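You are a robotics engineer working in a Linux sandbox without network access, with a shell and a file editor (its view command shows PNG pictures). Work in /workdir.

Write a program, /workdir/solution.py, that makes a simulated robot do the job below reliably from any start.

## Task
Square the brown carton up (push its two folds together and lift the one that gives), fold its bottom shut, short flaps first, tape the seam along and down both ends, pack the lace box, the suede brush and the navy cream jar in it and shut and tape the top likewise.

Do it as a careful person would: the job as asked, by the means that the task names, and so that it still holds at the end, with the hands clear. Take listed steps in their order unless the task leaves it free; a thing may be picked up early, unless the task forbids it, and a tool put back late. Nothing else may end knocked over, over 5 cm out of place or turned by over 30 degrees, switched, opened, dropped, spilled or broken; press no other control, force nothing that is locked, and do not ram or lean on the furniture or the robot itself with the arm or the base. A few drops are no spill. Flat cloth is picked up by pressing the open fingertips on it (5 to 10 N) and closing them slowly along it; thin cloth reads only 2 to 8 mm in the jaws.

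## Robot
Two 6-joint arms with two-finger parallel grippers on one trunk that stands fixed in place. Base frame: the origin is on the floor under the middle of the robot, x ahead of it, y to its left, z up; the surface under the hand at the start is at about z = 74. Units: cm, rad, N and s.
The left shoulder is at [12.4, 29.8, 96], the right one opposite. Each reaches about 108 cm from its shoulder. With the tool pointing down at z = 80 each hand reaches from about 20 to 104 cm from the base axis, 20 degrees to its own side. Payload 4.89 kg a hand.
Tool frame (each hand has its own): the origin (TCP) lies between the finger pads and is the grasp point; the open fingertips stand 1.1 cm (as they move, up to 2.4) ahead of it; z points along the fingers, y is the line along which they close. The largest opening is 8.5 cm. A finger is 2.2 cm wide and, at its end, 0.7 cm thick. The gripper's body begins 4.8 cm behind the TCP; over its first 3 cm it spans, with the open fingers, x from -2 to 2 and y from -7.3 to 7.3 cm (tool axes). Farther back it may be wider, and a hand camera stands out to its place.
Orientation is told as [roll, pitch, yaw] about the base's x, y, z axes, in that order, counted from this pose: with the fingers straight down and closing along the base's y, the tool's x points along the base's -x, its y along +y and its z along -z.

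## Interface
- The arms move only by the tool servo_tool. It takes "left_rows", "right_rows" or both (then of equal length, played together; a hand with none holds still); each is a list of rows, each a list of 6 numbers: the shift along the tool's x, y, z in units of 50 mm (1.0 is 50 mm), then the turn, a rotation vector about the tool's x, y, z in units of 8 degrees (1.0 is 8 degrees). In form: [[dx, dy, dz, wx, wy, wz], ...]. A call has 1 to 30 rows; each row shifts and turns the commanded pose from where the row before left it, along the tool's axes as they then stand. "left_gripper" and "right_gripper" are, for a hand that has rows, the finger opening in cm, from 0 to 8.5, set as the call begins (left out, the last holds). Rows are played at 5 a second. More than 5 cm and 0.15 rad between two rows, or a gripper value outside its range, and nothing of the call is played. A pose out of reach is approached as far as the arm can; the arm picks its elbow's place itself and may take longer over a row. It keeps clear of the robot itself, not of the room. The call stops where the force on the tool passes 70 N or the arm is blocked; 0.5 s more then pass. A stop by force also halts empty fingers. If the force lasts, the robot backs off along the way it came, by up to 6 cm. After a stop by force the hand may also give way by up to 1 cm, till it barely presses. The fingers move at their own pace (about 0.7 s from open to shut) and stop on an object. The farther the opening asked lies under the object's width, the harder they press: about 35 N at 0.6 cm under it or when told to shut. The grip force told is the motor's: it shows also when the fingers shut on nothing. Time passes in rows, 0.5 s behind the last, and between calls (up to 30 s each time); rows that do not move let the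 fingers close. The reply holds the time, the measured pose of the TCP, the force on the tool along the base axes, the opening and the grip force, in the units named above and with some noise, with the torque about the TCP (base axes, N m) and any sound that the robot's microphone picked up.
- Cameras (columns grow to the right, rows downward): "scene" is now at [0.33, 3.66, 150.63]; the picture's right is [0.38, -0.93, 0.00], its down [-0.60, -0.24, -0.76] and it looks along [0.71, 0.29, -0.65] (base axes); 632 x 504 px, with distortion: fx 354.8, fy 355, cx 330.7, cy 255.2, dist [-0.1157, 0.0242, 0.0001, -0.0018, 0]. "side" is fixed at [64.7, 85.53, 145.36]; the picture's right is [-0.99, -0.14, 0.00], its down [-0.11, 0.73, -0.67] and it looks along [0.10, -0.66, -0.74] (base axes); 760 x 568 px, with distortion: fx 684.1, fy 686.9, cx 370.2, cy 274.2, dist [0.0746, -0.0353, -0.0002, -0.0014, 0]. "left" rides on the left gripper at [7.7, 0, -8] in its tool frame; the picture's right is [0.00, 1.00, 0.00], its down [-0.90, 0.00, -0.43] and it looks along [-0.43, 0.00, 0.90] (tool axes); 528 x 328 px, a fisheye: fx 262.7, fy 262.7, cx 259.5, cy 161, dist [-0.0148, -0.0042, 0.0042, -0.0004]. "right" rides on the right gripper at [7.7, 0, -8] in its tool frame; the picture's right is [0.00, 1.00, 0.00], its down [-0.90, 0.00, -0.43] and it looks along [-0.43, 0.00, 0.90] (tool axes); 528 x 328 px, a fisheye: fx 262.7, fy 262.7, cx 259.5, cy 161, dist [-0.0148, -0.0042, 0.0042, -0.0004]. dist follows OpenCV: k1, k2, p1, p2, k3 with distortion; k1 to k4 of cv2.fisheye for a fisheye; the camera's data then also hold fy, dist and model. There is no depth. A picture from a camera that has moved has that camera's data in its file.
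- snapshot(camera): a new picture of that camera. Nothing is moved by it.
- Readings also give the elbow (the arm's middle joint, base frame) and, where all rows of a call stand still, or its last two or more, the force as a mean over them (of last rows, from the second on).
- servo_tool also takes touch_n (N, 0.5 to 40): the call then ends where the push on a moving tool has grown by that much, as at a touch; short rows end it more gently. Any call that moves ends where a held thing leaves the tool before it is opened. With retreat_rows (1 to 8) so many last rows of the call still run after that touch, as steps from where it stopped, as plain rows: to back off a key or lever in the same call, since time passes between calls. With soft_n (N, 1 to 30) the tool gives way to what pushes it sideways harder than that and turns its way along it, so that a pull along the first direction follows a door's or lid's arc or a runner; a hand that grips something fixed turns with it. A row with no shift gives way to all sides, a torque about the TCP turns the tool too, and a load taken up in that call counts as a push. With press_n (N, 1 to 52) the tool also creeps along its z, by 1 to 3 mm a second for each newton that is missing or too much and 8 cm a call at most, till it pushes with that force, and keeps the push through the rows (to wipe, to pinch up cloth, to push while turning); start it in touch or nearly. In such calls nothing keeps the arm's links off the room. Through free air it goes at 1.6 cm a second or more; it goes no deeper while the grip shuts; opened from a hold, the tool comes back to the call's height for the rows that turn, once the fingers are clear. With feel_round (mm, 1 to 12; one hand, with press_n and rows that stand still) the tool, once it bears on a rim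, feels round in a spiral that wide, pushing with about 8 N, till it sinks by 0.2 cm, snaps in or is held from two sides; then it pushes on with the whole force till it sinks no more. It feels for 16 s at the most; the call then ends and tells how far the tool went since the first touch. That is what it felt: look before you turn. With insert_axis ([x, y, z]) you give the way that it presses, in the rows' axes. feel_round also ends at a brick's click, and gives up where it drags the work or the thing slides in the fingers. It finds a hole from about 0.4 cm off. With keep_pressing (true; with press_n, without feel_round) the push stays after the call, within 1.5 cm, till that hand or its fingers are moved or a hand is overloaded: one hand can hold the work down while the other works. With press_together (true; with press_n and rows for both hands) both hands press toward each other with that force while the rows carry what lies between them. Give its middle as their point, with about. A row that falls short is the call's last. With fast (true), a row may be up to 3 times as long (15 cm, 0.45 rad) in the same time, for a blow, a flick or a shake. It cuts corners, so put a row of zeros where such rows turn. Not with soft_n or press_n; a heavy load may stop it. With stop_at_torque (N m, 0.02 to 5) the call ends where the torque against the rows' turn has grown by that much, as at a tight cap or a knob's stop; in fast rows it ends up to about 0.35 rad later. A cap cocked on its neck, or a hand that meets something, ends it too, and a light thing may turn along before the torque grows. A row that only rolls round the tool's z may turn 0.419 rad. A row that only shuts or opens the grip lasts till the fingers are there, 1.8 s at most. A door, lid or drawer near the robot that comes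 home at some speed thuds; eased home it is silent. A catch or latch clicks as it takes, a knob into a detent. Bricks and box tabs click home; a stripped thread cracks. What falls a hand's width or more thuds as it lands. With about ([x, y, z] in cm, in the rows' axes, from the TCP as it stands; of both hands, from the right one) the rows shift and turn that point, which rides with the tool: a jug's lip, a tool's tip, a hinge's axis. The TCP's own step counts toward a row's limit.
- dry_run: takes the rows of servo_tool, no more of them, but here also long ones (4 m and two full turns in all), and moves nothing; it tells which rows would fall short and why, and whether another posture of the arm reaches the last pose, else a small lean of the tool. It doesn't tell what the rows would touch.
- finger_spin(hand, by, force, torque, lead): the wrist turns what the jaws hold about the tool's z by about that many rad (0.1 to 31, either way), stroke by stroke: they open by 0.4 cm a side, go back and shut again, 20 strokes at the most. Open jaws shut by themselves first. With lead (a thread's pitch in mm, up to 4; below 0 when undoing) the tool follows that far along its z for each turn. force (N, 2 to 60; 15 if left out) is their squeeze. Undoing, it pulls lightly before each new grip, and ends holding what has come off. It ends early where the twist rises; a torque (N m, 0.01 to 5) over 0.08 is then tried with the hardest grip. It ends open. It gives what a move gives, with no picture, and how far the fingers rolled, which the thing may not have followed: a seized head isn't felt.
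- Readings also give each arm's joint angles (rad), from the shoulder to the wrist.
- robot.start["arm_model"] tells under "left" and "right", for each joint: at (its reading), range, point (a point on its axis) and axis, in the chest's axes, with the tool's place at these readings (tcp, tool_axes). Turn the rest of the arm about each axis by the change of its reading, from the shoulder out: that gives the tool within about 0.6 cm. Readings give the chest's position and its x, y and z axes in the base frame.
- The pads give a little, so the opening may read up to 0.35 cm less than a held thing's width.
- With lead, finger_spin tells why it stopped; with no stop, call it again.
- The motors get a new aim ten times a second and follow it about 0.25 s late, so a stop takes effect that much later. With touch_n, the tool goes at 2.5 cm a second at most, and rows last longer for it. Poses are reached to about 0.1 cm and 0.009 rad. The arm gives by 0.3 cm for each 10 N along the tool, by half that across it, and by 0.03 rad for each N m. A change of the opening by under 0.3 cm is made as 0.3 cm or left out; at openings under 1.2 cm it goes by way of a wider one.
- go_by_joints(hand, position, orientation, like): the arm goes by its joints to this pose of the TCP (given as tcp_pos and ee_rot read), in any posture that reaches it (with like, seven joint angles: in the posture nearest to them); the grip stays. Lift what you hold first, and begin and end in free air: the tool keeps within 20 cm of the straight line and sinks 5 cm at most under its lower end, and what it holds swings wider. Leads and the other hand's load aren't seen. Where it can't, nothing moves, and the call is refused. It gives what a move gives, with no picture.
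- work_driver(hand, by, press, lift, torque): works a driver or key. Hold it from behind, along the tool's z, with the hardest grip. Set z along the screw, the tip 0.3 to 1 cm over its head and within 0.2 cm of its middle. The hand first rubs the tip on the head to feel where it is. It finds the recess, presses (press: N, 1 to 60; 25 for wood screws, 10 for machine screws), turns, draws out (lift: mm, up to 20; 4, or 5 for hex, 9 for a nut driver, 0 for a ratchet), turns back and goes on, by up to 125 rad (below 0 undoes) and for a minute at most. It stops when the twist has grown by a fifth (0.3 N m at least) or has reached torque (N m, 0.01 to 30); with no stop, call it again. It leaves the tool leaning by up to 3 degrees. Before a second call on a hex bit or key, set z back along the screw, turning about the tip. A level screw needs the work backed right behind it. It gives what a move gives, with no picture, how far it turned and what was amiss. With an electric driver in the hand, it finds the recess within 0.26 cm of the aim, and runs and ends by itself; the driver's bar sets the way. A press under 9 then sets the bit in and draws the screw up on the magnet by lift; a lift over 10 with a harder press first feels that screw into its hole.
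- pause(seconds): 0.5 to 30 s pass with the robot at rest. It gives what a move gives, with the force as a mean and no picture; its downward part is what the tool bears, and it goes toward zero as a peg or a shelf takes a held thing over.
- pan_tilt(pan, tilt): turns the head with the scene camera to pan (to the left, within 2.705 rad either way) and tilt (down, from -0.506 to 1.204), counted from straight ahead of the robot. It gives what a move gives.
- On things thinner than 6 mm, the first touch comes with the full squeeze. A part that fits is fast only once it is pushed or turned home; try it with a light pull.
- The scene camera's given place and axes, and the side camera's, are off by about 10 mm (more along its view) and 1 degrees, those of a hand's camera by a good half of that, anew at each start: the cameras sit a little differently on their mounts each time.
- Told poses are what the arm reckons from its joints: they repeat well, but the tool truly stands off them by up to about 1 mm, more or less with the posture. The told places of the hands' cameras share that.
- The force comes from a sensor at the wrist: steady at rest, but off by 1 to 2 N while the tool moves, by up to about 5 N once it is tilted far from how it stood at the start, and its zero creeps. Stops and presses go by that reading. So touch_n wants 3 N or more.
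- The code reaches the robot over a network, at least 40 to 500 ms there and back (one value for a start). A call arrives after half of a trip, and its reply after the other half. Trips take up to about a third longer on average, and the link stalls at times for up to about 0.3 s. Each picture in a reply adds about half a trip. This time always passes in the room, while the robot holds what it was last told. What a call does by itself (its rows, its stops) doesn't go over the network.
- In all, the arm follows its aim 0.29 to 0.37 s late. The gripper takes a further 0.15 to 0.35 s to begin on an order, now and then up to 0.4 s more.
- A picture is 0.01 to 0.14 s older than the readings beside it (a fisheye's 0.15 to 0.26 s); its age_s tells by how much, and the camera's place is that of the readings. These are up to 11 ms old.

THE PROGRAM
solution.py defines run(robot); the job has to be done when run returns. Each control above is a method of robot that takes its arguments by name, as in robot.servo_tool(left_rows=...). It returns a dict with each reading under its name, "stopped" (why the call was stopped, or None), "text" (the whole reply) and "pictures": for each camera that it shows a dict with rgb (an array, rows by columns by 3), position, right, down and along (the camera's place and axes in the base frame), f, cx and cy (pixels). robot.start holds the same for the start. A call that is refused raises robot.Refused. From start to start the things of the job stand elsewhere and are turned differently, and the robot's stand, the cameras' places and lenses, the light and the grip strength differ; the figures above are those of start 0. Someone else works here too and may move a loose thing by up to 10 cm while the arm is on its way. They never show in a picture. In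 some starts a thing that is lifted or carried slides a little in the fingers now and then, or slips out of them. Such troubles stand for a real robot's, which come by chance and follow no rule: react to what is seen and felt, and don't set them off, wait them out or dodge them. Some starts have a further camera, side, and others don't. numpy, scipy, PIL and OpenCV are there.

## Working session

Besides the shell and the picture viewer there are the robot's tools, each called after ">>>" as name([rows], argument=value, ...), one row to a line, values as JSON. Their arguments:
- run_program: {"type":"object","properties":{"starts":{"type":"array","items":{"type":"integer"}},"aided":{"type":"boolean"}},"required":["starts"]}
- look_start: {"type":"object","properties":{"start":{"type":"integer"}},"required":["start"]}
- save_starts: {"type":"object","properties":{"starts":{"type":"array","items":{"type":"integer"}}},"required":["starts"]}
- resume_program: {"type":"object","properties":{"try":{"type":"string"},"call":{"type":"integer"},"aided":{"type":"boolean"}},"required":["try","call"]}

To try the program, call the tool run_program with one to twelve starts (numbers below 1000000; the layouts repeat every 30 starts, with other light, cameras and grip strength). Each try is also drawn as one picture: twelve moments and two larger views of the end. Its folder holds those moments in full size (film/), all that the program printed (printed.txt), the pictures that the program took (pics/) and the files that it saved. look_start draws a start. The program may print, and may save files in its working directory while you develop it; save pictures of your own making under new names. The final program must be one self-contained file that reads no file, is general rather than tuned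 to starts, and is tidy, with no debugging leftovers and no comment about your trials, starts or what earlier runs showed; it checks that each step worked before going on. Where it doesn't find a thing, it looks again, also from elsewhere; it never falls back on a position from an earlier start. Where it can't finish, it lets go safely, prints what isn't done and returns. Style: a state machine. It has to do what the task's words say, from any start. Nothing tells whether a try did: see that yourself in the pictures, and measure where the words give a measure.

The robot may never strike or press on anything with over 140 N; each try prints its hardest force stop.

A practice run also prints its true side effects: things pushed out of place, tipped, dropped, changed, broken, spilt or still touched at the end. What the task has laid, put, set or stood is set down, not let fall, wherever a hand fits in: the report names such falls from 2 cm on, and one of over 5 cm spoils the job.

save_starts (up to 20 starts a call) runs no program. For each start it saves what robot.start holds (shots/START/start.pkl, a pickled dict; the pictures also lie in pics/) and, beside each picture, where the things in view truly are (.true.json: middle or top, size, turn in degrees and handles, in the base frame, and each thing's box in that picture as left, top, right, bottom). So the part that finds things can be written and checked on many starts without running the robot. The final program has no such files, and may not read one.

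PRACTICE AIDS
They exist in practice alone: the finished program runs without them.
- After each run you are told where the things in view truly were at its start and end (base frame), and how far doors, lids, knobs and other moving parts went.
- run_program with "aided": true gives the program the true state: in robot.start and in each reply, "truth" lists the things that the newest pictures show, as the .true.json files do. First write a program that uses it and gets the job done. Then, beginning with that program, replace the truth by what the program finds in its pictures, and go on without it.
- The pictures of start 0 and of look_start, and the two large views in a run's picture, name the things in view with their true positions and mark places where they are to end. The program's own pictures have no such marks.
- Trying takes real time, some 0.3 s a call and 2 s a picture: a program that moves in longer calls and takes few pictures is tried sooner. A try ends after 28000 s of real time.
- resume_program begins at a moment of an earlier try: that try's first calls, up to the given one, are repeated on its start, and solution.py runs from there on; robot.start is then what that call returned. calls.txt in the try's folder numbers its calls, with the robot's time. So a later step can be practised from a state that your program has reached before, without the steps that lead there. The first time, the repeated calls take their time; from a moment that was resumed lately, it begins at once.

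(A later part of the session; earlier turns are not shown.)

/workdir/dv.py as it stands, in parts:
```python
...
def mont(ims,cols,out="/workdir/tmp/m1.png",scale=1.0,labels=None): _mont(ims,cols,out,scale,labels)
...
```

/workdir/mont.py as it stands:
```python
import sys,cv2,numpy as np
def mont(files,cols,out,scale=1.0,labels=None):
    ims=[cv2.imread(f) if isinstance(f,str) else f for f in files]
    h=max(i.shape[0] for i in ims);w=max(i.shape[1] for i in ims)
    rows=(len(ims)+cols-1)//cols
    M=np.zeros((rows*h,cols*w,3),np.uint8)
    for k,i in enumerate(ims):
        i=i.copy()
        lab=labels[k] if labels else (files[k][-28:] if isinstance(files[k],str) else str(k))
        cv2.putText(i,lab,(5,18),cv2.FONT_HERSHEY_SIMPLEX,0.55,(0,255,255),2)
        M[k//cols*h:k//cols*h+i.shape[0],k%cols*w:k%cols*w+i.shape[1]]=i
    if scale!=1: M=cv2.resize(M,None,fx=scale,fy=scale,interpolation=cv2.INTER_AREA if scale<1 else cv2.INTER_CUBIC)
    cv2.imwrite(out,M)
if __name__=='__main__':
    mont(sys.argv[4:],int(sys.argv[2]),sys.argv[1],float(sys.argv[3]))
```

>>> run_program(starts=[0,2,3,7,9,10,20,22,25,17], aided=true)

```text
start 0: the program ran to its end; ended at 588 s after 222 calls; force stops 0; side effects: none; picture: runs/052_start0/film.png
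truly, at the start (base frame, cm): brown carton middle [82.3, 37.3, 74.2], turned -108.0 degrees; lace box middle [95.2, 12.1, 75.3], turned 95.0 degrees; brown carton inside top [78.1, 38.7, 82.8], turned -108.0 degrees; suede brush middle [81.3, 3.4, 76.0], turned -2.0 degrees; navy cream jar middle [65.3, 7.6, 76.1], turned 144.0 degrees; polishing cloth middle [81.1, -15.9, 76.1], its own corners [[75.2, -8.9, 74.2], [73.0, -18.5, 74.2], [88.2, -16.1, 74.2], [86.5, -4.6, 74.3]], 30% lying open; brown carton right bottom flap middle [67.5, 20.5, 74.5], turned to -0.0 degrees (shut 90.0, open 0.0); brown carton right wall middle [76.1, 17.8, 74.5], turned to 2.0 degrees (shut 90.0, open 0.0); brown carton front bottom flap middle [73.4, 40.2, 74.2], turned to 0.0 degrees (shut 90.0, open 0.0); brown carton left bottom flap middle [74.8, 43.4, 74.9], turned to 0.0 degrees (shut 90.0, open 0.0); brown carton back bottom flap middle [68.2, 24.0, 75.2], turned to 0.0 degrees (shut 90.0, open 0.0); brown carton back wall middle [77.2, 21.1, 75.2], turned to 178.0 degrees (shut 90.0, open 0.0); brown cream jar middle [67.4, -43.6, 76.9], turned 0.0 degrees; brown carton back top flap middle [86.1, 18.3, 75.2], turned to 0.0 degrees (shut 90.0, open 0.0); black cream jar middle [75.2, -43.6, 76.9], turned 0.0 degrees
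truly, at the end (base frame, cm): brown carton middle [58.1, 30.4, 87.6], turned -88.0 degrees; lace box middle [86.6, 15.2, 75.3], turned 94.0 degrees; brown carton inside top [66.8, 30.6, 92.1], turned -88.0 degrees; suede brush middle [82.1, 3.6, 76.0], turned -1.0 degrees; navy cream jar middle [65.8, 4.0, 76.1], turned 144.0 degrees; brown carton left bottom flap middle [66.5, 38.3, 92.5], turned to 88.1 degrees (shut 90.0, open 0.0); brown carton front bottom flap middle [61.5, 30.5, 95.4], turned to 51.5 degrees (shut 90.0, open 0.0); brown carton left wall middle [66.5, 42.7, 87.6], turned to 89.1 degrees (shut 90.0, open 0.0); brown carton left top flap middle [66.5, 42.7, 78.6], turned to 0.0 degrees (shut 90.0, open 0.0); brown carton back bottom flap middle [72.0, 30.5, 95.3], turned to 53.4 degrees (shut 90.0, open 0.0); brown carton front top flap middle [58.3, 30.4, 78.2], turned to 1.9 degrees (shut 90.0, open 0.0); brown carton right bottom flap middle [67.1, 22.6, 92.5], turned to 88.2 degrees (shut 90.0, open 0.0); brown carton back wall middle [75.5, 30.6, 87.7], turned to 90.9 degrees (shut 90.0, open 0.0); brown cream jar middle [67.4, -43.6, 76.9], turned 0.0 degrees; red tape gun middle [75.8, -9.3, 79.3], turned 95.0 degrees; brown carton right wall middle [67.1, 18.3, 87.7], turned to 89.1 degrees (shut 90.0, open 0.0)
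truly, parts that move: brown carton right bottom flap turns from 90 (shut) to 0 (open) degrees: -0 at the start, -0 to 161.7 on the way, 88.2 at the end; brown carton right wall turns from 90 (shut) to 0 (open) degrees: 2 at the start, 2 to 91.9 on the way, 89.1 at the end; brown carton front bottom flap turns from 90 (shut) to 0 (open) degrees: 0 at the start, -1.5 to 87.7 on the way, 51.5 at the end; brown carton left bottom flap turns from 90 (shut) to 0 (open) degrees: 0 at the start, 0 to 160.7 on the way, 88.1 at the end; brown carton back bottom flap turns from 90 (shut) to 0 (open) degrees: 0 at the start, -1.5 to 90.3 on the way, 53.4 at the end; brown carton back wall turns from 90 (shut) to 0 (open) degrees: 178 at the start, 45 to 178 on the way, 90.9 at the end; brown carton back top flap turns from 90 (shut) to 0 (open) degrees: 0 at the start, 0 to 3.7 on the way, 0.2 at the end; brown carton front top flap turns from 90 (shut) to 0 (open) degrees: 0 at the start, -1.6 to 1.9 on the way, 1.9 at the end

start 2: the program ran to its end; ended at 429 s after 180 calls; force stops 0; side effects: none; picture: runs/052_start2/film.png
truly, at the start (base frame, cm): brown carton middle [85.6, 36.5, 74.2], turned -98.0 degrees; lace box middle [97.9, -2.3, 75.4], turned -88.0 degrees; brown carton inside top [81.2, 37.1, 82.8], turned -98.0 degrees; suede brush middle [87.3, -2.8, 76.1], turned 102.0 degrees; navy cream jar middle [75.1, 4.9, 76.1], turned -8.0 degrees; brown carton left bottom flap middle [77.2, 41.2, 74.9], turned to 0.0 degrees (shut 90.0, open 0.0); brown carton front bottom flap middle [76.3, 37.8, 74.2], turned to 0.0 degrees (shut 90.0, open 0.0); polishing cloth middle [86.1, -20.9, 76.1], its own corners [[80.2, -13.9, 74.2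], [78.0, -23.5, 74.2], [93.2, -21.1, 74.2], [91.5, -9.6, 74.3]], 30% lying open; brown carton back bottom flap middle [74.0, 20.9, 75.2], turned to 0.0 degrees (shut 90.0, open 0.0); brown carton right bottom flap middle [73.9, 17.4, 74.5], turned to -0.0 degrees (shut 90.0, open 0.0)
truly, at the end (base frame, cm): brown carton middle [62.6, 26.1, 87.2], turned -89.0 degrees; lace box middle [88.7, 10.2, 75.3], turned -90.0 degrees; brown carton inside top [71.2, 26.2, 91.9], turned -89.0 degrees; suede brush middle [79.0, 4.9, 76.0], turned 179.0 degrees; navy cream jar middle [70.7, -0.1, 76.1], turned 22.0 degrees; brown carton left bottom flap middle [71.0, 33.9, 92.2], turned to 88.4 degrees (shut 90.0, open 0.0); brown carton left wall middle [71.1, 38.2, 87.4], turned to 88.6 degrees (shut 90.0, open 0.0); brown carton front bottom flap middle [65.8, 26.1, 95.1], turned to 51.2 degrees (shut 90.0, open 0.0); brown carton left top flap middle [71.4, 38.2, 78.4], turned to 0.0 degrees (shut 90.0, open 0.0); brown carton back bottom flap middle [76.3, 25.9, 95.2], turned to 53.4 degrees (shut 90.0, open 0.0); brown carton front top flap middle [62.9, 26.1, 77.9], turned to 1.2 degrees (shut 90.0, open 0.0); brown carton right bottom flap middle [71.4, 18.1, 92.2], turned to 88.5 degrees (shut 90.0, open 0.0)
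truly, parts that move: brown carton left bottom flap turns from 90 (shut) to 0 (open) degrees: 0 at the start, 0 to 157.3 on the way, 88.4 at the end; brown carton front bottom flap turns from 90 (shut) to 0 (open) degrees: 0 at the start, -1.5 to 87.2 on the way, 51.2 at the end; brown carton back bottom flap turns from 90 (shut) to 0 (open) degrees: 0 at the start, -1 to 90.3 on the way, 53.4 at the end; brown carton right bottom flap turns from 90 (shut) to 0 (open) degrees: -0 at the start, -0 to 162.7 on the way, 88.5 at the end; brown carton back wall turns from 90 (shut) to 0 (open) degrees: 178 at the start, 45 to 178 on the way, 91.4 at the end; brown carton back top flap turns from 90 (shut) to 0 (open) degrees: 0 at the start, -0.3 to 3.8 on the way, 0.8 at the end; brown carton left wall turns from 90 (shut) to 0 (open) degrees: 2 at the start, 2 to 135 on the way, 88.6 at the end; brown carton front top flap turns from 90 (shut) to 0 (open) degrees: 0 at the start, -1.8 to 1.3 on the way, 1.2 at the end

start 3: the program ran to its end; ended at 612 s after 203 calls; force stops 0; side effects: polishing cloth on the floor; polishing cloth was pushed out of place; picture: runs/052_start3/film.png
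truly, at the start (base frame, cm): brown carton middle [82.3, 36.0, 74.2], turned -90.0 degrees; lace box middle [94.8, -1.2, 75.4], turned 107.0 degrees; brown carton inside top [77.9, 36.0, 82.8], turned -90.0 degrees; suede brush middle [83.3, 1.3, 76.0], turned -2.0 degrees; navy cream jar middle [70.8, -0.4, 76.1], turned 89.0 degrees; brown carton left bottom flap middle [73.3, 39.5, 74.9], turned to 0.0 degrees (shut 90.0, open 0.0); brown carton front bottom flap middle [72.9, 36.0, 74.2], turned to 0.0 degrees (shut 90.0, open 0.0); brown carton left wall middle [82.3, 39.5, 74.9], turned to 2.0 degrees (shut 90.0, open 0.0); brown carton back bottom flap middle [72.9, 19.0, 75.2], turned to 0.0 degrees (shut 90.0, open 0.0); brown carton right bottom flap middle [73.3, 15.5, 74.5], turned to -0.0 degrees (shut 90.0, open 0.0); red tape gun middle [87.2, 57.4, 76.9], turned 10.0 degrees; brown carton left top flap middle [91.3, 39.5, 74.9], turned to 0.0 degrees (shut 90.0, open 0.0); brown carton back wall middle [82.3, 19.0, 75.2], turned to 178.0 degrees (shut 90.0, open 0.0)
truly, at the end (base frame, cm): brown carton middle [62.8, 27.1, 87.2], turned -90.0 degrees; lace box middle [70.4, -6.2, 75.4], turned 58.0 degrees; brown carton inside top [71.3, 27.1, 91.9], turned -90.0 degrees; suede brush middle [87.8, 6.3, 76.0], turned -16.0 degrees; navy cream jar middle [91.4, 12.3, 76.1], turned 109.0 degrees; brown carton left bottom flap middle [71.2, 34.8, 92.2], turned to 88.3 degrees (shut 90.0, open 0.0); brown carton front bottom flap middle [65.9, 27.1, 95.1], turned to 51.1 degrees (shut 90.0, open 0.0); brown carton left wall middle [71.4, 39.1, 87.4], turned to 88.7 degrees (shut 90.0, open 0.0); red tape gun middle [67.9, -19.8, 77.0], turned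 0.0 degrees; brown carton left top flap middle [71.6, 39.1, 78.4], turned to -0.0 degrees (shut 90.0, open 0.0); brown carton back bottom flap middle [76.5, 26.8, 95.2], turned to 53.4 degrees (shut 90.0, open 0.0); brown carton front top flap middle [63.1, 27.1, 77.9], turned to 1.1 degrees (shut 90.0, open 0.0); brown carton right bottom flap middle [71.5, 19.1, 92.2], turned to 88.9 degrees (shut 90.0, open 0.0)
truly, parts that move: brown carton left bottom flap turns from 90 (shut) to 0 (open) degrees: 0 at the start, 0 to 156.1 on the way, 88.3 at the end; brown carton front bottom flap turns from 90 (shut) to 0 (open) degrees: 0 at the start, -1.5 to 87 on the way, 51.1 at the end; brown carton left wall turns from 90 (shut) to 0 (open) degrees: 2 at the start, 2 to 135 on the way, 88.7 at the end; brown carton back bottom flap turns from 90 (shut) to 0 (open) degrees: 0 at the start, -1.3 to 90.3 on the way, 53.4 at the end; brown carton right bottom flap turns from 90 (shut) to 0 (open) degrees: -0 at the start, -0 to 162.8 on the way, 88.9 at the end; brown carton left top flap turns from 90 (shut) to 0 (open) degrees: 0 at the start, 0 to 0 on the way, -0 at the end; brown carton back wall turns from 90 (shut) to 0 (open) degrees: 178 at the start, 45 to 178 on the way, 91.3 at the end; brown carton back top flap turns from 90 (shut) to 0 (open) degrees: 0 at the start, 0 to 3.6 on the way, 0.7 at the end

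start 7: the program ran to its end; ended at 620 s after 239 calls; force stops 0; side effects: none; picture: runs/052_start7/film.png
truly, at the start (base frame, cm): brown carton middle [84.6, 35.2, 74.2], turned -93.0 degrees; lace box middle [104.8, 4.1, 75.3], turned -177.0 degrees; brown carton inside top [80.2, 35.4, 82.8], turned -93.0 degrees; suede brush middle [88.3, 0.3, 76.0], turned 3.0 degrees; navy cream jar middle [77.2, 3.2, 76.1], turned -24.0 degrees; brown carton left bottom flap middle [75.8, 39.2, 74.9], turned to 0.0 degrees (shut 90.0, open 0.0); brown carton front bottom flap middle [75.3, 35.7, 74.2], turned to 0.0 degrees (shut 90.0, open 0.0); brown carton left wall middle [84.8, 38.7, 74.9], turned to 2.0 degrees (shut 90.0, open 0.0); brown carton right bottom flap middle [74.5, 15.2, 74.5], turned to -0.0 degrees (shut 90.0, open 0.0); brown carton back bottom flap middle [74.3, 18.8, 75.2], turned to 0.0 degrees (shut 90.0, open 0.0); brown carton back wall middle [83.6, 18.2, 75.2], turned to 178.0 degrees (shut 90.0, open 0.0); brown carton left top flap middle [93.8, 38.2, 74.9], turned to 0.0 degrees (shut 90.0, open 0.0)
truly, at the end (base frame, cm): brown carton middle [67.9, 19.9, 87.6], turned -87.0 degrees; lace box middle [93.8, 37.8, 75.3], turned -90.0 degrees; brown carton inside top [76.6, 20.4, 92.1], turned -87.0 degrees; suede brush middle [73.1, -7.6, 76.1], turned 18.0 degrees; navy cream jar middle [98.4, 26.0, 76.1], turned 51.0 degrees; brown carton left wall middle [75.9, 32.4, 87.6], turned to 88.8 degrees (shut 90.0, open 0.0); brown carton left bottom flap middle [76.0, 28.1, 92.4], turned to 88.8 degrees (shut 90.0, open 0.0); brown carton front bottom flap middle [71.3, 20.1, 95.3], turned to 52.3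 degrees (shut 90.0, open 0.0); brown carton left top flap middle [75.9, 32.4, 78.6], turned to 0.0 degrees (shut 90.0, open 0.0)
truly, parts that move: brown carton left bottom flap turns from 90 (shut) to 0 (open) degrees: 0 at the start, 0 to 164.2 on the way, 88.8 at the end; brown carton front bottom flap turns from 90 (shut) to 0 (open) degrees: 0 at the start, -1.5 to 88.7 on the way, 52.3 at the end; brown carton left wall turns from 90 (shut) to 0 (open) degrees: 2 at the start, 2 to 135 on the way, 88.8 at the end; brown carton right bottom flap turns from 90 (shut) to 0 (open) degrees: -0 at the start, -0 to 158.9 on the way, 88.4 at the end; brown carton back bottom flap turns from 90 (shut) to 0 (open) degrees: 0 at the start, -1.4 to 90.3 on the way, 53.4 at the end; brown carton back wall turns from 90 (shut) to 0 (open) degrees: 178 at the start, 45 to 178 on the way, 91.2 at the end; brown carton left top flap turns from 90 (shut) to 0 (open) degrees: 0 at the start, 0 to 0 on the way, 0 at the end; brown carton back top flap turns from 90 (shut) to 0 (open) degrees: 0 at the start, 0 to 3.6 on the way, 0.6 at the end

start 9: the program ran to its end; ended at 744 s after 309 calls; force stops 0; side effects: none; picture: runs/052_start9/film.png
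truly, at the start (base frame, cm): brown carton middle [86.7, 38.5, 74.2], turned -85.0 degrees; lace box middle [98.3, 6.7, 75.3], turned -159.0 degrees; brown carton inside top [82.3, 38.1, 82.8], turned -85.0 degrees; suede brush middle [86.1, 2.3, 76.0], turned -98.0 degrees; navy cream jar middle [73.9, 2.9, 76.1], turned 39.0 degrees; brown carton front bottom flap middle [77.4, 37.7, 74.2], turned to 0.0 degrees (shut 90.0, open 0.0); brown carton left bottom flap middle [77.5, 41.2, 74.9], turned to 0.0 degrees (shut 90.0, open 0.0); brown carton back bottom flap middle [78.8, 20.8, 75.2], turned to 0.0 degrees (shut 90.0, open 0.0)
truly, at the end (base frame, cm): brown carton middle [67.0, 20.3, 87.2], turned -88.0 degrees; lace box middle [93.2, 37.1, 75.3], turned -95.0 degrees; brown carton inside top [75.6, 20.6, 91.9], turned -88.0 degrees; suede brush middle [79.2, -3.3, 76.1], turned 28.0 degrees; navy cream jar middle [98.3, 26.0, 76.1], turned -142.0 degrees; brown carton left wall middle [75.3, 32.5, 87.4], turned to 87.7 degrees (shut 90.0, open 0.0); brown carton left bottom flap middle [75.2, 28.1, 91.8], turned to 94.1 degrees (shut 90.0, open 0.0); brown carton front bottom flap middle [70.2, 20.4, 95.0], turned to 51.8 degrees (shut 90.0, open 0.0); brown carton left top flap middle [75.6, 32.5, 78.4], turned to 0.0 degrees (shut 90.0, open 0.0)
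truly, parts that move: brown carton front bottom flap turns from 90 (shut) to 0 (open) degrees: 0 at the start, -1.5 to 87.8 on the way, 51.8 at the end; brown carton left bottom flap turns from 90 (shut) to 0 (open) degrees: 0 at the start, 0 to 168.2 on the way, 94.1 at the end; brown carton back bottom flap turns from 90 (shut) to 0 (open) degrees: 0 at the start, -1.5 to 90.4 on the way, 53.5 at the end; brown carton right bottom flap turns from 90 (shut) to 0 (open) degrees: -0 at the start, -0 to 157.1 on the way, 89.1 at the end; brown carton back wall turns from 90 (shut) to 0 (open) degrees: 178 at the start, 45 to 178 on the way, 92.3 at the end; brown carton back top flap turns from 90 (shut) to 0 (open) degrees: 0 at the start, 0 to 3.4 on the way, 0.3 at the end; brown carton left wall turns from 90 (shut) to 0 (open) degrees: 2 at the start, 2 to 135 on the way, 87.7 at the end; brown carton front top flap turns from 90 (shut) to 0 (open) degrees: 0 at the start, -1.7 to 1.4 on the way, 1.4 at the end

start 10: the program ran to its end; ended at 440 s after 174 calls; force stops 0; side effects: none; picture: runs/052_start10/film.png
truly, at the start (base frame, cm): brown carton middle [81.1, 35.4, 74.2], turned -105.0 degrees; lace box middle [93.4, 0.5, 75.4], turned 130.0 degrees; brown carton inside top [76.8, 36.6, 82.8], turned -105.0 degrees; suede brush middle [81.7, -1.8, 76.1], turned -157.0 degrees; navy cream jar middle [71.7, 2.8, 76.1], turned -104.0 degrees; brown carton left bottom flap middle [73.4, 41.2, 74.9], turned to 0.0 degrees (shut 90.0, open 0.0); brown carton front bottom flap middle [72.1, 37.9, 74.2], turned to 0.0 degrees (shut 90.0, open 0.0); polishing cloth middle [86.1, -20.9, 76.1], its own corners [[80.2, -13.9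, 74.2], [78.0, -23.5, 74.2], [93.2, -21.1, 74.2], [91.5, -9.6, 74.3]], 30% lying open; brown carton right bottom flap middle [67.0, 18.0, 74.5], turned to -0.0 degrees (shut 90.0, open 0.0); brown carton right wall middle [75.6, 15.6, 74.5], turned to 2.0 degrees (shut 90.0, open 0.0); brown carton back bottom flap middle [67.5, 21.5, 75.2], turned to 0.0 degrees (shut 90.0, open 0.0); brown carton back wall middle [76.6, 19.0, 75.2], turned to 178.0 degrees (shut 90.0, open 0.0); brown carton left wall middle [82.0, 38.8, 74.9], turned to 2.0 degrees (shut 90.0, open 0.0)
truly, at the end (base frame, cm): brown carton middle [63.0, 25.8, 87.6], turned -87.0 degrees; lace box middle [91.9, 22.1, 75.3], turned -150.0 degrees; brown carton inside top [71.7, 26.2, 92.1], turned -87.0 degrees; suede brush middle [81.7, -1.8, 76.1], turned -157.0 degrees; navy cream jar middle [91.9, 11.9, 76.1], turned -104.0 degrees; brown carton left bottom flap middle [71.3, 33.9, 92.5], turned to 88.0 degrees (shut 90.0, open 0.0); brown carton left wall middle [71.2, 38.2, 87.6], turned to 89.1 degrees (shut 90.0, open 0.0); brown carton front bottom flap middle [66.4, 26.0, 95.4], turned to 51.4 degrees (shut 90.0, open 0.0); brown carton left top flap middle [71.2, 38.2, 78.6], turned to 0.0 degrees (shut 90.0, open 0.0); brown carton back bottom flap middle [76.9, 26.2, 95.3], turned to 53.4 degrees (shut 90.0, open 0.0); brown carton front top flap middle [63.2, 25.8, 78.2], turned to 1.7 degrees (shut 90.0, open 0.0); brown carton right bottom flap middle [72.1, 18.2, 92.5], turned to 88.1 degrees (shut 90.0, open 0.0)
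truly, parts that move: brown carton left bottom flap turns from 90 (shut) to 0 (open) degrees: 0 at the start, 0 to 158.9 on the way, 88 at the end; brown carton front bottom flap turns from 90 (shut) to 0 (open) degrees: 0 at the start, -1.5 to 87.5 on the way, 51.4 at the end; brown carton right bottom flap turns from 90 (shut) to 0 (open) degrees: -0 at the start, -0 to 161.9 on the way, 88.1 at the end; brown carton right wall turns from 90 (shut) to 0 (open) degrees: 2 at the start, 2 to 92.1 on the way, 89.1 at the end; brown carton back bottom flap turns from 90 (shut) to 0 (open) degrees: 0 at the start, -1.5 to 90.3 on the way, 53.4 at the end; brown carton back wall turns from 90 (shut) to 0 (open) degrees: 178 at the start, 45 to 178 on the way, 90.9 at the end; brown carton left wall turns from 90 (shut) to 0 (open) degrees: 2 at the start, 2 to 135 on the way, 89.1 at the end; brown carton back top flap turns from 90 (shut) to 0 (open) degrees: 0 at the start, -0.2 to 3.5 on the way, 0.6 at the end

start 20: the program ran to its end; ended at 933 s after 423 calls; force stops 0; side effects: none; picture: runs/052_start20/film.png
truly, at the start (base frame, cm): lace box middle [96.7, -1.6, 75.4], turned 122.0 degrees; brown carton inside top [85.7, 41.2, 82.8], turned -116.0 degrees; suede brush middle [87.9, -1.5, 76.1], turned -98.0 degrees; navy cream jar middle [78.2, 7.7, 76.1], turned -66.0 degrees; brown carton back bottom flap middle [73.8, 28.1, 75.2], turned to 0.0 degrees (shut 90.0, open 0.0); brown carton right bottom flap middle [72.6, 24.8, 74.5], turned to -0.0 degrees (shut 90.0, open 0.0); polishing cloth middle [86.1, -20.9, 76.1], its own corners [[80.2, -13.9, 74.2], [78.0, -23.5, 74.2], [93.2, -21.1, 74.2], [91.5, -9.6, 74.3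]], 30% lying open; brown carton front bottom flap middle [81.2, 43.4, 74.2], turned to 0.0 degrees (shut 90.0, open 0.0); brown carton left bottom flap middle [83.1, 46.3, 74.9], turned to 0.0 degrees (shut 90.0, open 0.0)
truly, at the end (base frame, cm): lace box middle [96.7, -1.6, 75.4], turned 122.0 degrees; brown carton inside top [63.7, 39.5, 82.8], turned -91.0 degrees; suede brush middle [87.9, -1.5, 76.1], turned -98.0 degrees; navy cream jar middle [78.2, 7.7, 76.1], turned -66.0 degrees; brown carton left bottom flap middle [59.2, 43.0, 74.9], turned to 0.1 degrees (shut 90.0, open 0.0); brown carton front bottom flap middle [58.8, 39.5, 74.2], turned to 0.1 degrees (shut 90.0, open 0.0); brown carton left wall middle [68.2, 42.9, 74.9], turned to 2.0 degrees (shut 90.0, open 0.0); brown carton back bottom flap middle [58.6, 22.5, 75.2], turned to 0.1 degrees (shut 90.0, open 0.0)
truly, parts that move: brown carton back bottom flap turns from 90 (shut) to 0 (open) degrees: 0 at the start, 0 to 0.1 on the way, 0.1 at the end; brown carton right bottom flap turns from 90 (shut) to 0 (open) degrees: -0 at the start, -0.1 to -0 on the way, -0.1 at the end; brown carton front bottom flap turns from 90 (shut) to 0 (open) degrees: 0 at the start, 0 to 0.2 on the way, 0.1 at the end; brown carton left bottom flap turns from 90 (shut) to 0 (open) degrees: 0 at the start, 0 to 0.1 on the way, 0.1 at the end; brown carton right wall turns from 90 (shut) to 0 (open) degrees: 2 at the start, 2 to 2 on the way, 2 at the end; brown carton back wall turns from 90 (shut) to 0 (open) degrees: 178 at the start, 178 to 178 on the way, 178 at the end; brown carton right top flap turns from 90 (shut) to 0 (open) degrees: -0 at the start, -0.1 to -0 on the way, -0.1 at the end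; brown carton back top flap turns from 90 (shut) to 0 (open) degrees: 0 at the start, 0 to 0.1 on the way, 0.1 at the end

start 22: the program ran to its end; ended at 588 s after 228 calls; force stops 0; side effects: none; picture: runs/052_start22/film.png
truly, at the start (base frame, cm): brown carton middle [85.9, 34.9, 74.2], turned -104.0 degrees; lace box middle [78.3, 1.4, 75.3], turned 5.0 degrees; brown carton inside top [81.6, 36.0, 82.8], turned -104.0 degrees; suede brush middle [100.9, 5.3, 76.0], turned 84.0 degrees; navy cream jar middle [69.1, 3.4, 76.1], turned -155.0 degrees; polishing cloth middle [86.1, -20.9, 76.1], its own corners [[80.2, -13.9, 74.2], [78.0, -23.5, 74.2], [93.2, -21.1, 74.2], [91.5, -9.6, 74.3]], 30% lying open; brown carton left bottom flap middle [78.0, 40.6, 74.9], turned to 0.0 degrees (shut 90.0, open 0.0); brown carton front bottom flap middle [76.8, 37.3, 74.2], turned to 0.0 degrees (shut 90.0, open 0.0); brown carton right bottom flap middle [72.0, 17.3, 74.5], turned to -0.0 degrees (shut 90.0, open 0.0); brown carton right wall middle [80.7, 15.1, 74.5], turned to 2.0 degrees (shut 90.0, open 0.0); brown carton back bottom flap middle [72.5, 20.8, 75.2], turned to 0.0 degrees (shut 90.0, open 0.0); brown cream jar middle [72.4, -48.6, 76.9], turned 0.0 degrees; brown carton back wall middle [81.6, 18.5, 75.2], turned to 178.0 degrees (shut 90.0, open 0.0); black cream jar middle [80.2, -48.6, 76.9], turned 0.0 degrees; brown carton back top flap middle [90.7, 16.1, 75.2], turned to 0.0 degrees (shut 90.0, open 0.0); shiny stud middle [110.4, -20.2, 90.8], turned -90.0 degrees
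truly, at the end (base frame, cm): brown carton middle [63.0, 26.4, 87.2], turned -90.0 degrees; lace box middle [78.3, 1.4, 75.3], turned 5.0 degrees; brown carton inside top [71.6, 26.4, 91.9], turned -90.0 degrees; suede brush middle [91.4, 14.1, 76.0], turned 81.0 degrees; navy cream jar middle [89.0, 3.9, 76.1], turned -155.0 degrees; brown carton left bottom flap middle [71.5, 34.2, 92.3], turned to 88.2 degrees (shut 90.0, open 0.0); brown carton front bottom flap middle [66.2, 26.4, 95.0], turned to 52.0 degrees (shut 90.0, open 0.0); brown carton left wall middle [71.7, 38.5, 87.4], turned to 89.0 degrees (shut 90.0, open 0.0); red tape gun middle [67.8, -11.7, 76.8], turned 1.0 degrees; brown carton left top flap middle [71.9, 38.5, 78.5], turned to 0.0 degrees (shut 90.0, open 0.0); brown carton back bottom flap middle [76.7, 26.2, 95.2], turned to 53.4 degrees (shut 90.0, open 0.0); brown carton front top flap middle [63.3, 26.4, 77.9], turned to 1.2 degrees (shut 90.0, open 0.0); brown carton right bottom flap middle [71.6, 18.4, 92.2], turned to 88.4 degrees (shut 90.0, open 0.0)
truly, parts that move: brown carton left bottom flap turns from 90 (shut) to 0 (open) degrees: 0 at the start, 0 to 156.4 on the way, 88.2 at the end; brown carton front bottom flap turns from 90 (shut) to 0 (open) degrees: 0 at the start, -1.5 to 88.6 on the way, 52 at the end; brown carton right bottom flap turns from 90 (shut) to 0 (open) degrees: -0 at the start, -0 to 163 on the way, 88.4 at the end; brown carton right wall turns from 90 (shut) to 0 (open) degrees: 2 at the start, 2 to 92.1 on the way, 89 at the end; brown carton back bottom flap turns from 90 (shut) to 0 (open) degrees: 0 at the start, -1.5 to 90.3 on the way, 53.4 at the end; brown carton back wall turns from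 90 (shut) to 0 (open) degrees: 178 at the start, 45 to 178 on the way, 91 at the end; brown carton back top flap turns from 90 (shut) to 0 (open) degrees: 0 at the start, -0.2 to 3.8 on the way, 0.8 at the end; brown carton left wall turns from 90 (shut) to 0 (open) degrees: 2 at the start, 2 to 135 on the way, 89 at the end

start 25: the program ran to its end; ended at 437 s after 184 calls; force stops 0; side effects: none; picture: runs/052_start25/film.png
truly, at the start (base frame, cm): brown carton middle [78.0, 34.7, 74.2], turned -70.0 degrees; lace box middle [100.1, 6.6, 75.3], turned 73.0 degrees; brown carton inside top [73.8, 33.2, 82.8], turned -70.0 degrees; suede brush middle [81.4, -1.3, 76.1], turned 137.0 degrees; navy cream jar middle [66.5, 6.0, 76.1], turned -126.0 degrees; brown carton left bottom flap middle [68.3, 35.0, 74.9], turned to 0.0 degrees (shut 90.0, open 0.0); brown carton front bottom flap middle [69.1, 31.5, 74.2], turned to 0.0 degrees (shut 90.0, open 0.0); brown carton back bottom flap middle [74.9, 15.6, 75.2], turned to 0.0 degrees (shut 90.0, open 0.0); brown carton right bottom flap middle [76.4, 12.4, 74.5], turned to -0.0 degrees (shut 90.0, open 0.0); brown carton left wall middle [76.8, 38.0, 74.9], turned to 2.0 degrees (shut 90.0, open 0.0); brown carton left top flap middle [85.2, 41.1, 74.9], turned to 0.0 degrees (shut 90.0, open 0.0)
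truly, at the end (base frame, cm): brown carton middle [62.9, 25.8, 87.6], turned -87.0 degrees; lace box middle [90.3, 10.1, 75.3], turned 60.0 degrees; brown carton inside top [71.6, 26.2, 92.1], turned -87.0 degrees; suede brush middle [77.8, -3.2, 75.9], turned 162.0 degrees; navy cream jar middle [99.3, 35.9, 76.1], turned -111.0 degrees; brown carton left bottom flap middle [71.2, 34.0, 92.5], turned to 88.0 degrees (shut 90.0, open 0.0); brown carton left wall middle [71.1, 38.3, 87.6], turned to 89.2 degrees (shut 90.0, open 0.0); brown carton front bottom flap middle [66.3, 26.0, 95.4], turned to 51.8 degrees (shut 90.0, open 0.0); brown carton left top flap middle [71.1, 38.3, 78.6], turned to 0.0 degrees (shut 90.0, open 0.0); brown carton back bottom flap middle [76.8, 26.3, 95.3], turned to 53.4 degrees (shut 90.0, open 0.0); brown carton front top flap middle [63.1, 25.8, 78.2], turned to 1.8 degrees (shut 90.0, open 0.0); brown carton right bottom flap middle [72.0, 18.3, 92.5], turned to 88.1 degrees (shut 90.0, open 0.0)
truly, parts that move: brown carton left bottom flap turns from 90 (shut) to 0 (open) degrees: 0 at the start, 0 to 161 on the way, 88 at the end; brown carton front bottom flap turns from 90 (shut) to 0 (open) degrees: 0 at the start, -1.5 to 88.1 on the way, 51.8 at the end; brown carton back bottom flap turns from 90 (shut) to 0 (open) degrees: 0 at the start, -1.5 to 90.3 on the way, 53.4 at the end; brown carton right bottom flap turns from 90 (shut) to 0 (open) degrees: -0 at the start, -0 to 159.4 on the way, 88.1 at the end; brown carton left wall turns from 90 (shut) to 0 (open) degrees: 2 at the start, 2 to 135 on the way, 89.2 at the end; brown carton left top flap turns from 90 (shut) to 0 (open) degrees: 0 at the start, 0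 to 0 on the way, 0 at the end; brown carton back wall turns from 90 (shut) to 0 (open) degrees: 178 at the start, 45 to 178 on the way, 90.8 at the end; brown carton back top flap turns from 90 (shut) to 0 (open) degrees: 0 at the start, 0 to 3.5 on the way, 0.7 at the end

start 17: the program ran to its end; ended at 411 s after 157 calls; force stops 0; side effects: none; picture: runs/052_start17/film.png
truly, at the start (base frame, cm): lace box middle [98.8, 7.7, 75.3], turned -13.0 degrees; brown carton inside top [73.0, 37.3, 82.8], turned -80.0 degrees; suede brush middle [82.0, 3.2, 76.0], turned -171.0 degrees; navy cream jar middle [64.8, 7.9, 76.1], turned -115.0 degrees; brown carton left bottom flap middle [67.9, 40.0, 74.9], turned to 0.0 degrees (shut 90.0, open 0.0); brown carton front bottom flap middle [68.2, 36.5, 74.2], turned to 0.0 degrees (shut 90.0, open 0.0); polishing cloth middle [81.1, -15.9, 76.1], its own corners [[75.2, -8.9, 74.2], [73.0, -18.5, 74.2], [88.2, -16.1, 74.2], [86.5, -4.6, 74.3]], 30% lying open; brown carton left wall middle [76.8, 41.6, 74.9], turned to 2.0 degrees (shut 90.0, open 0.0); brown carton right bottom flap middle [72.1, 16.4, 74.5], turned to -0.0 degrees (shut 90.0, open 0.0)
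truly, at the end (base frame, cm): brown carton middle [57.9, 25.6, 87.6], turned -79.0 degrees; lace box middle [87.0, 12.2, 75.3], turned 0.0 degrees; brown carton inside top [66.4, 27.2, 92.1], turned -79.0 degrees; suede brush middle [82.0, 3.2, 76.0], turned -171.0 degrees; navy cream jar middle [64.4, 5.0, 76.1], turned -115.0 degrees; brown carton left wall middle [64.3, 38.8, 87.6], turned to 87.7 degrees (shut 90.0, open 0.0); brown carton left bottom flap middle [64.9, 34.5, 92.3], turned to 89.7 degrees (shut 90.0, open 0.0); brown carton front bottom flap middle [61.2, 26.2, 95.4], turned to 51.5 degrees (shut 90.0, open 0.0); brown carton left top flap middle [64.3, 38.8, 78.7], turned to 0.0 degrees (shut 90.0, open 0.0); brown carton back bottom flap middle [71.7, 27.5, 95.3], turned to 53.4 degrees (shut 90.0, open 0.0); brown carton front top flap middle [58.0, 25.6, 78.3], turned to 1.5 degrees (shut 90.0, open 0.0); brown carton back wall middle [75.1, 28.1, 87.6], turned to 92.3 degrees (shut 90.0, open 0.0); brown carton right bottom flap middle [68.1, 19.1, 92.3], turned to 89.9 degrees (shut 90.0, open 0.0); brown cream jar middle [67.4, -43.6, 76.9], turned 0.0 degrees
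truly, parts that move: brown carton left bottom flap turns from 90 (shut) to 0 (open) degrees: 0 at the start, 0 to 161.2 on the way, 89.7 at the end; brown carton front bottom flap turns from 90 (shut) to 0 (open) degrees: 0 at the start, -1.5 to 87.5 on the way, 51.5 at the end; brown carton left wall turns from 90 (shut) to 0 (open) degrees: 2 at the start, 2 to 135 on the way, 87.7 at the end; brown carton right bottom flap turns from 90 (shut) to 0 (open) degrees: -0 at the start, -0 to 162.6 on the way, 89.9 at the end; brown carton back bottom flap turns from 90 (shut) to 0 (open) degrees: 0 at the start, -1.5 to 90.3 on the way, 53.4 at the end; brown carton right wall turns from 90 (shut) to 0 (open) degrees: 2 at the start, 2 to 135 on the way, 87.7 at the end; brown carton back wall turns from 90 (shut) to 0 (open) degrees: 178 at the start, 45 to 178 on the way, 92.3 at the end; brown carton right top flap turns from 90 (shut) to 0 (open) degrees: -0 at the start, -0 to -0 on the way, -0 at the end
```

```bash
cd /workdir; for k in 0 2 3 7 9 10 20 22 25 17; do echo "== $k"; grep -v '^\[' runs/052_start$k/log.txt | uniq -c | cut -c4-150 | head -14; done
```

```text
== 0
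   1 DROP 139 row 95 (72.0,7.8,107.5) o 0.0 []
   1 tape: the tape gun has slipped out of the fingers
   5 return_gun: the tape gun is not found
   1 Not done: fold the bottom shut, tape the bottom, pack the lace box, pack the suede brush, pack the navy cream jar, fold the top shut, tape the
== 2
   1 DROP 164 row 65 (82.3,35.2,121.7) o 2.2 [([83.0, 28.0, 109.8], -91.0, 89)]
   1 tape: the tape gun has slipped out of the fingers
   1    gun (88.1,34.4,281.0) 1
   1 return_gun: there is no way to bring the tape gun back
   1    gun (88.0,34.5,280.8) 1
   1 return_gun: there is no way to bring the tape gun back
   1    gun (88.0,34.5,280.9) 1
   1 return_gun: there is no way to bring the tape gun back
   1    gun (88.0,34.5,280.9) 1
   1 return_gun: there is no way to bring the tape gun back
   1    gun (88.0,34.5,280.8) 1
   1 return_gun: there is no way to bring the tape gun back
   1 Not done: fold the bottom shut, tape the bottom, pack the lace box, pack the suede brush, pack the navy cream jar, fold the top shut, tape the
== 3
   1 DROP 137 row 91 (75.3,2.4,107.9) o 0.0 [([83.9, -10.2, 77.1], 65.0, 2)]
   1 tape: the tape gun has slipped out of the fingers
   1    gun (83.9,-10.3,65.2) 1
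   1 return_gun: a move ended early: out of reach
   1    gun (83.9,-10.3,65.3) 1
   1    gun (67.7,-19.7,0.1) 1
   1 return_gun: the tape gun is no longer where it was
   1    gun (67.8,-19.6,0.2) 1
   1 return_gun: the left hand finds no clear way to [82. 54. 84.]
   1    gun (67.7,-19.7,-0.5) 1
   1 return_gun: the left hand finds no clear way to [82. 54. 84.]
   1    gun (67.7,-19.8,-0.1) 1
   1 return_gun: the left hand finds no clear way to [82. 54. 84.]
   1 Not done: fold the bottom shut, tape the bottom, pack the lace box, pack the suede brush, pack the navy cream jar, fold the top shut, tape the
== 7
   1 DROP 165 row 76 (84.0,-3.3,116.5) o 0.0 [([84.3, -18.5, 77.1], 158.0, 180)]
   1 tape: the tape gun has slipped out of the fingers
   5 return_gun: the tape gun is not found
   1 Not done: fold the bottom shut, tape the bottom, pack the lace box, pack the suede brush, pack the navy cream jar, fold the top shut, tape the
== 9
   2 gather: the lace box has slipped out of the fingers
   1 long_flaps: the long flaps jam
   1 tape: the tape gun has slipped out of the fingers
   1    gun (103.1,63.3,18.3) 1
   1    gun (98.9,61.1,4.4) 1
   1 DROP 235 row 94 (80.1,-3.9,107.8) o 0.0 []
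   1 tape: the tape gun has slipped out of the fingers
   5 return_gun: the tape gun is not found
   1 Not done: fold the bottom shut, tape the bottom, pack the lace box, pack the suede brush, pack the navy cream jar, fold the top shut, tape the
== 10
   1 DROP 130 row 41 (81.0,59.5,117.0) o 2.2 [([84.1, 50.0, 114.4], -77.0, 69)]
   1 tape: the tape gun has slipped out of the fingers
   1 return_gun: the tape gun is not found
   1    gun (117.8,60.1,16.3) -1
   1 return_gun: there is no way to bring the tape gun back
   1    gun (117.8,60.1,16.4) -1
   1 return_gun: there is no way to bring the tape gun back
   1    gun (117.8,60.2,16.4) -1
   1 return_gun: there is no way to bring the tape gun back
   1    gun (117.8,60.1,16.4) -1
   1 return_gun: there is no way to bring the tape gun back
   1 Not done: fold the bottom shut, tape the bottom, pack the lace box, pack the suede brush, pack the navy cream jar, fold the top shut, tape the
== 20
   1 Not done: square the carton up, fold the bottom shut, tape the bottom, pack the lace box, pack the suede brush, pack the navy cream jar, fold 
== 22
   1 gather: the fingers meet something beside the suede brush
   1 DROP 158 row 22 (81.0,62.1,106.4) o 0.0 []
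   1 tape: the tape gun has slipped out of the fingers
   1    gun (77.5,64.8,53.0) -1
   1    gun (68.0,-11.6,4.6) -1
   1 return_gun: the tape gun is no longer where it was
   1    gun (68.0,-11.6,4.1) -1
   1 return_gun: the tape gun is no longer where it was
   1    gun (68.0,-11.6,4.3) -1
   1 return_gun: the tape gun is no longer where it was
   1    gun (68.0,-11.6,4.3) -1
   1 return_gun: the tape gun is no longer where it was
   1    gun (67.9,-11.6,4.1) -1
   1 return_gun: the tape gun is no longer where it was
== 25
   1 DROP 171 row 80 (82.4,8.6,120.7) o 0.0 []
   1 tape: the tape gun has slipped out of the fingers
   5 return_gun: the left camera has no view of [ 95. -27.  80.]
   1 Not done: fold the bottom shut, tape the bottom, pack the lace box, pack the suede brush, pack the navy cream jar, fold the top shut, tape the
== 17
   1 DROP 132 row 56 (76.7,53.5,118.0) o 3.37 [([73.3, 47.4, 107.0], -126.0, 82)]
   1 tape: the tape gun has slipped out of the fingers
   1    gun (95.5,51.2,267.2) -1
   1 return_gun: there is no way to bring the tape gun back
   1    gun (95.6,51.6,268.2) -1
   1 return_gun: there is no way to bring the tape gun back
   1    gun (95.6,51.6,268.3) -1
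   1 return_gun: there is no way to bring the tape gun back
   1    gun (95.6,51.6,268.2) -1
   1 return_gun: there is no way to bring the tape gun back
   1    gun (95.6,51.6,268.2) -1
   1 return_gun: there is no way to bring the tape gun back
   1 Not done: fold the bottom shut, tape the bottom, pack the lace box, pack the suede brush, pack the navy cream jar, fold the top shut, tape the
```

```bash
cd /workdir && cut -c1-90 runs/052_start20/log.txt | head -8; python3 -c "
from dv import *
import os
ims=[];L=[]
for k in (0,2,3,7,9,10,22,25,17):
    d='runs/052_start%d/film/'%k; a=cv2.imread(d+sorted(os.listdir(d))[-1]); ims.append(cv2.resize(a[70:290,190:510],(480,330),interpolation=cv2.INTER_CUBIC)); L.append(str(k))
mont(ims,3,labels=L)
"
```

```text
[0 t0 cpu0] survey None  
[18 t49 cpu7] align flat (86.0,31.7,-25.8) bbf0 btf0 bw178 fbf0 ftf0 lbf0 ltf0 lw2 rbf-0 r
[36 t99 cpu8] align flat (68.2,35.0,-0.0) bbf0 btf0 bw178 fbf0 ftf0 lbf0 ltf0 lw2 rbf-0 rt
[53 t136 cpu9] align flat (68.2,31.5,-0.0) bbf0 btf0 bw178 fbf0 ftf0 lbf0 ltf0 lw2 rbf-0 r
[71 t174 cpu10] align flat (68.2,34.0,-0.0) bbf0 btf0 bw178 fbf0 ftf0 lbf0 ltf0 lw2 rbf-0 
[87 t208 cpu11] align flat (68.2,31.5,0.0) bbf0 btf0 bw178 fbf0 ftf0 lbf0 ltf0 lw2 rbf-0 r
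[104 t245 cpu12] align flat (68.2,35.5,-0.0) bbf0 btf0 bw178 fbf0 ftf0 lbf0 ltf0 lw2 rbf-0
[120 t280 cpu13] align flat (68.2,31.5,0.0) bbf0 btf0 bw178 fbf0 ftf0 lbf0 ltf0 lw2 rbf-0 
```

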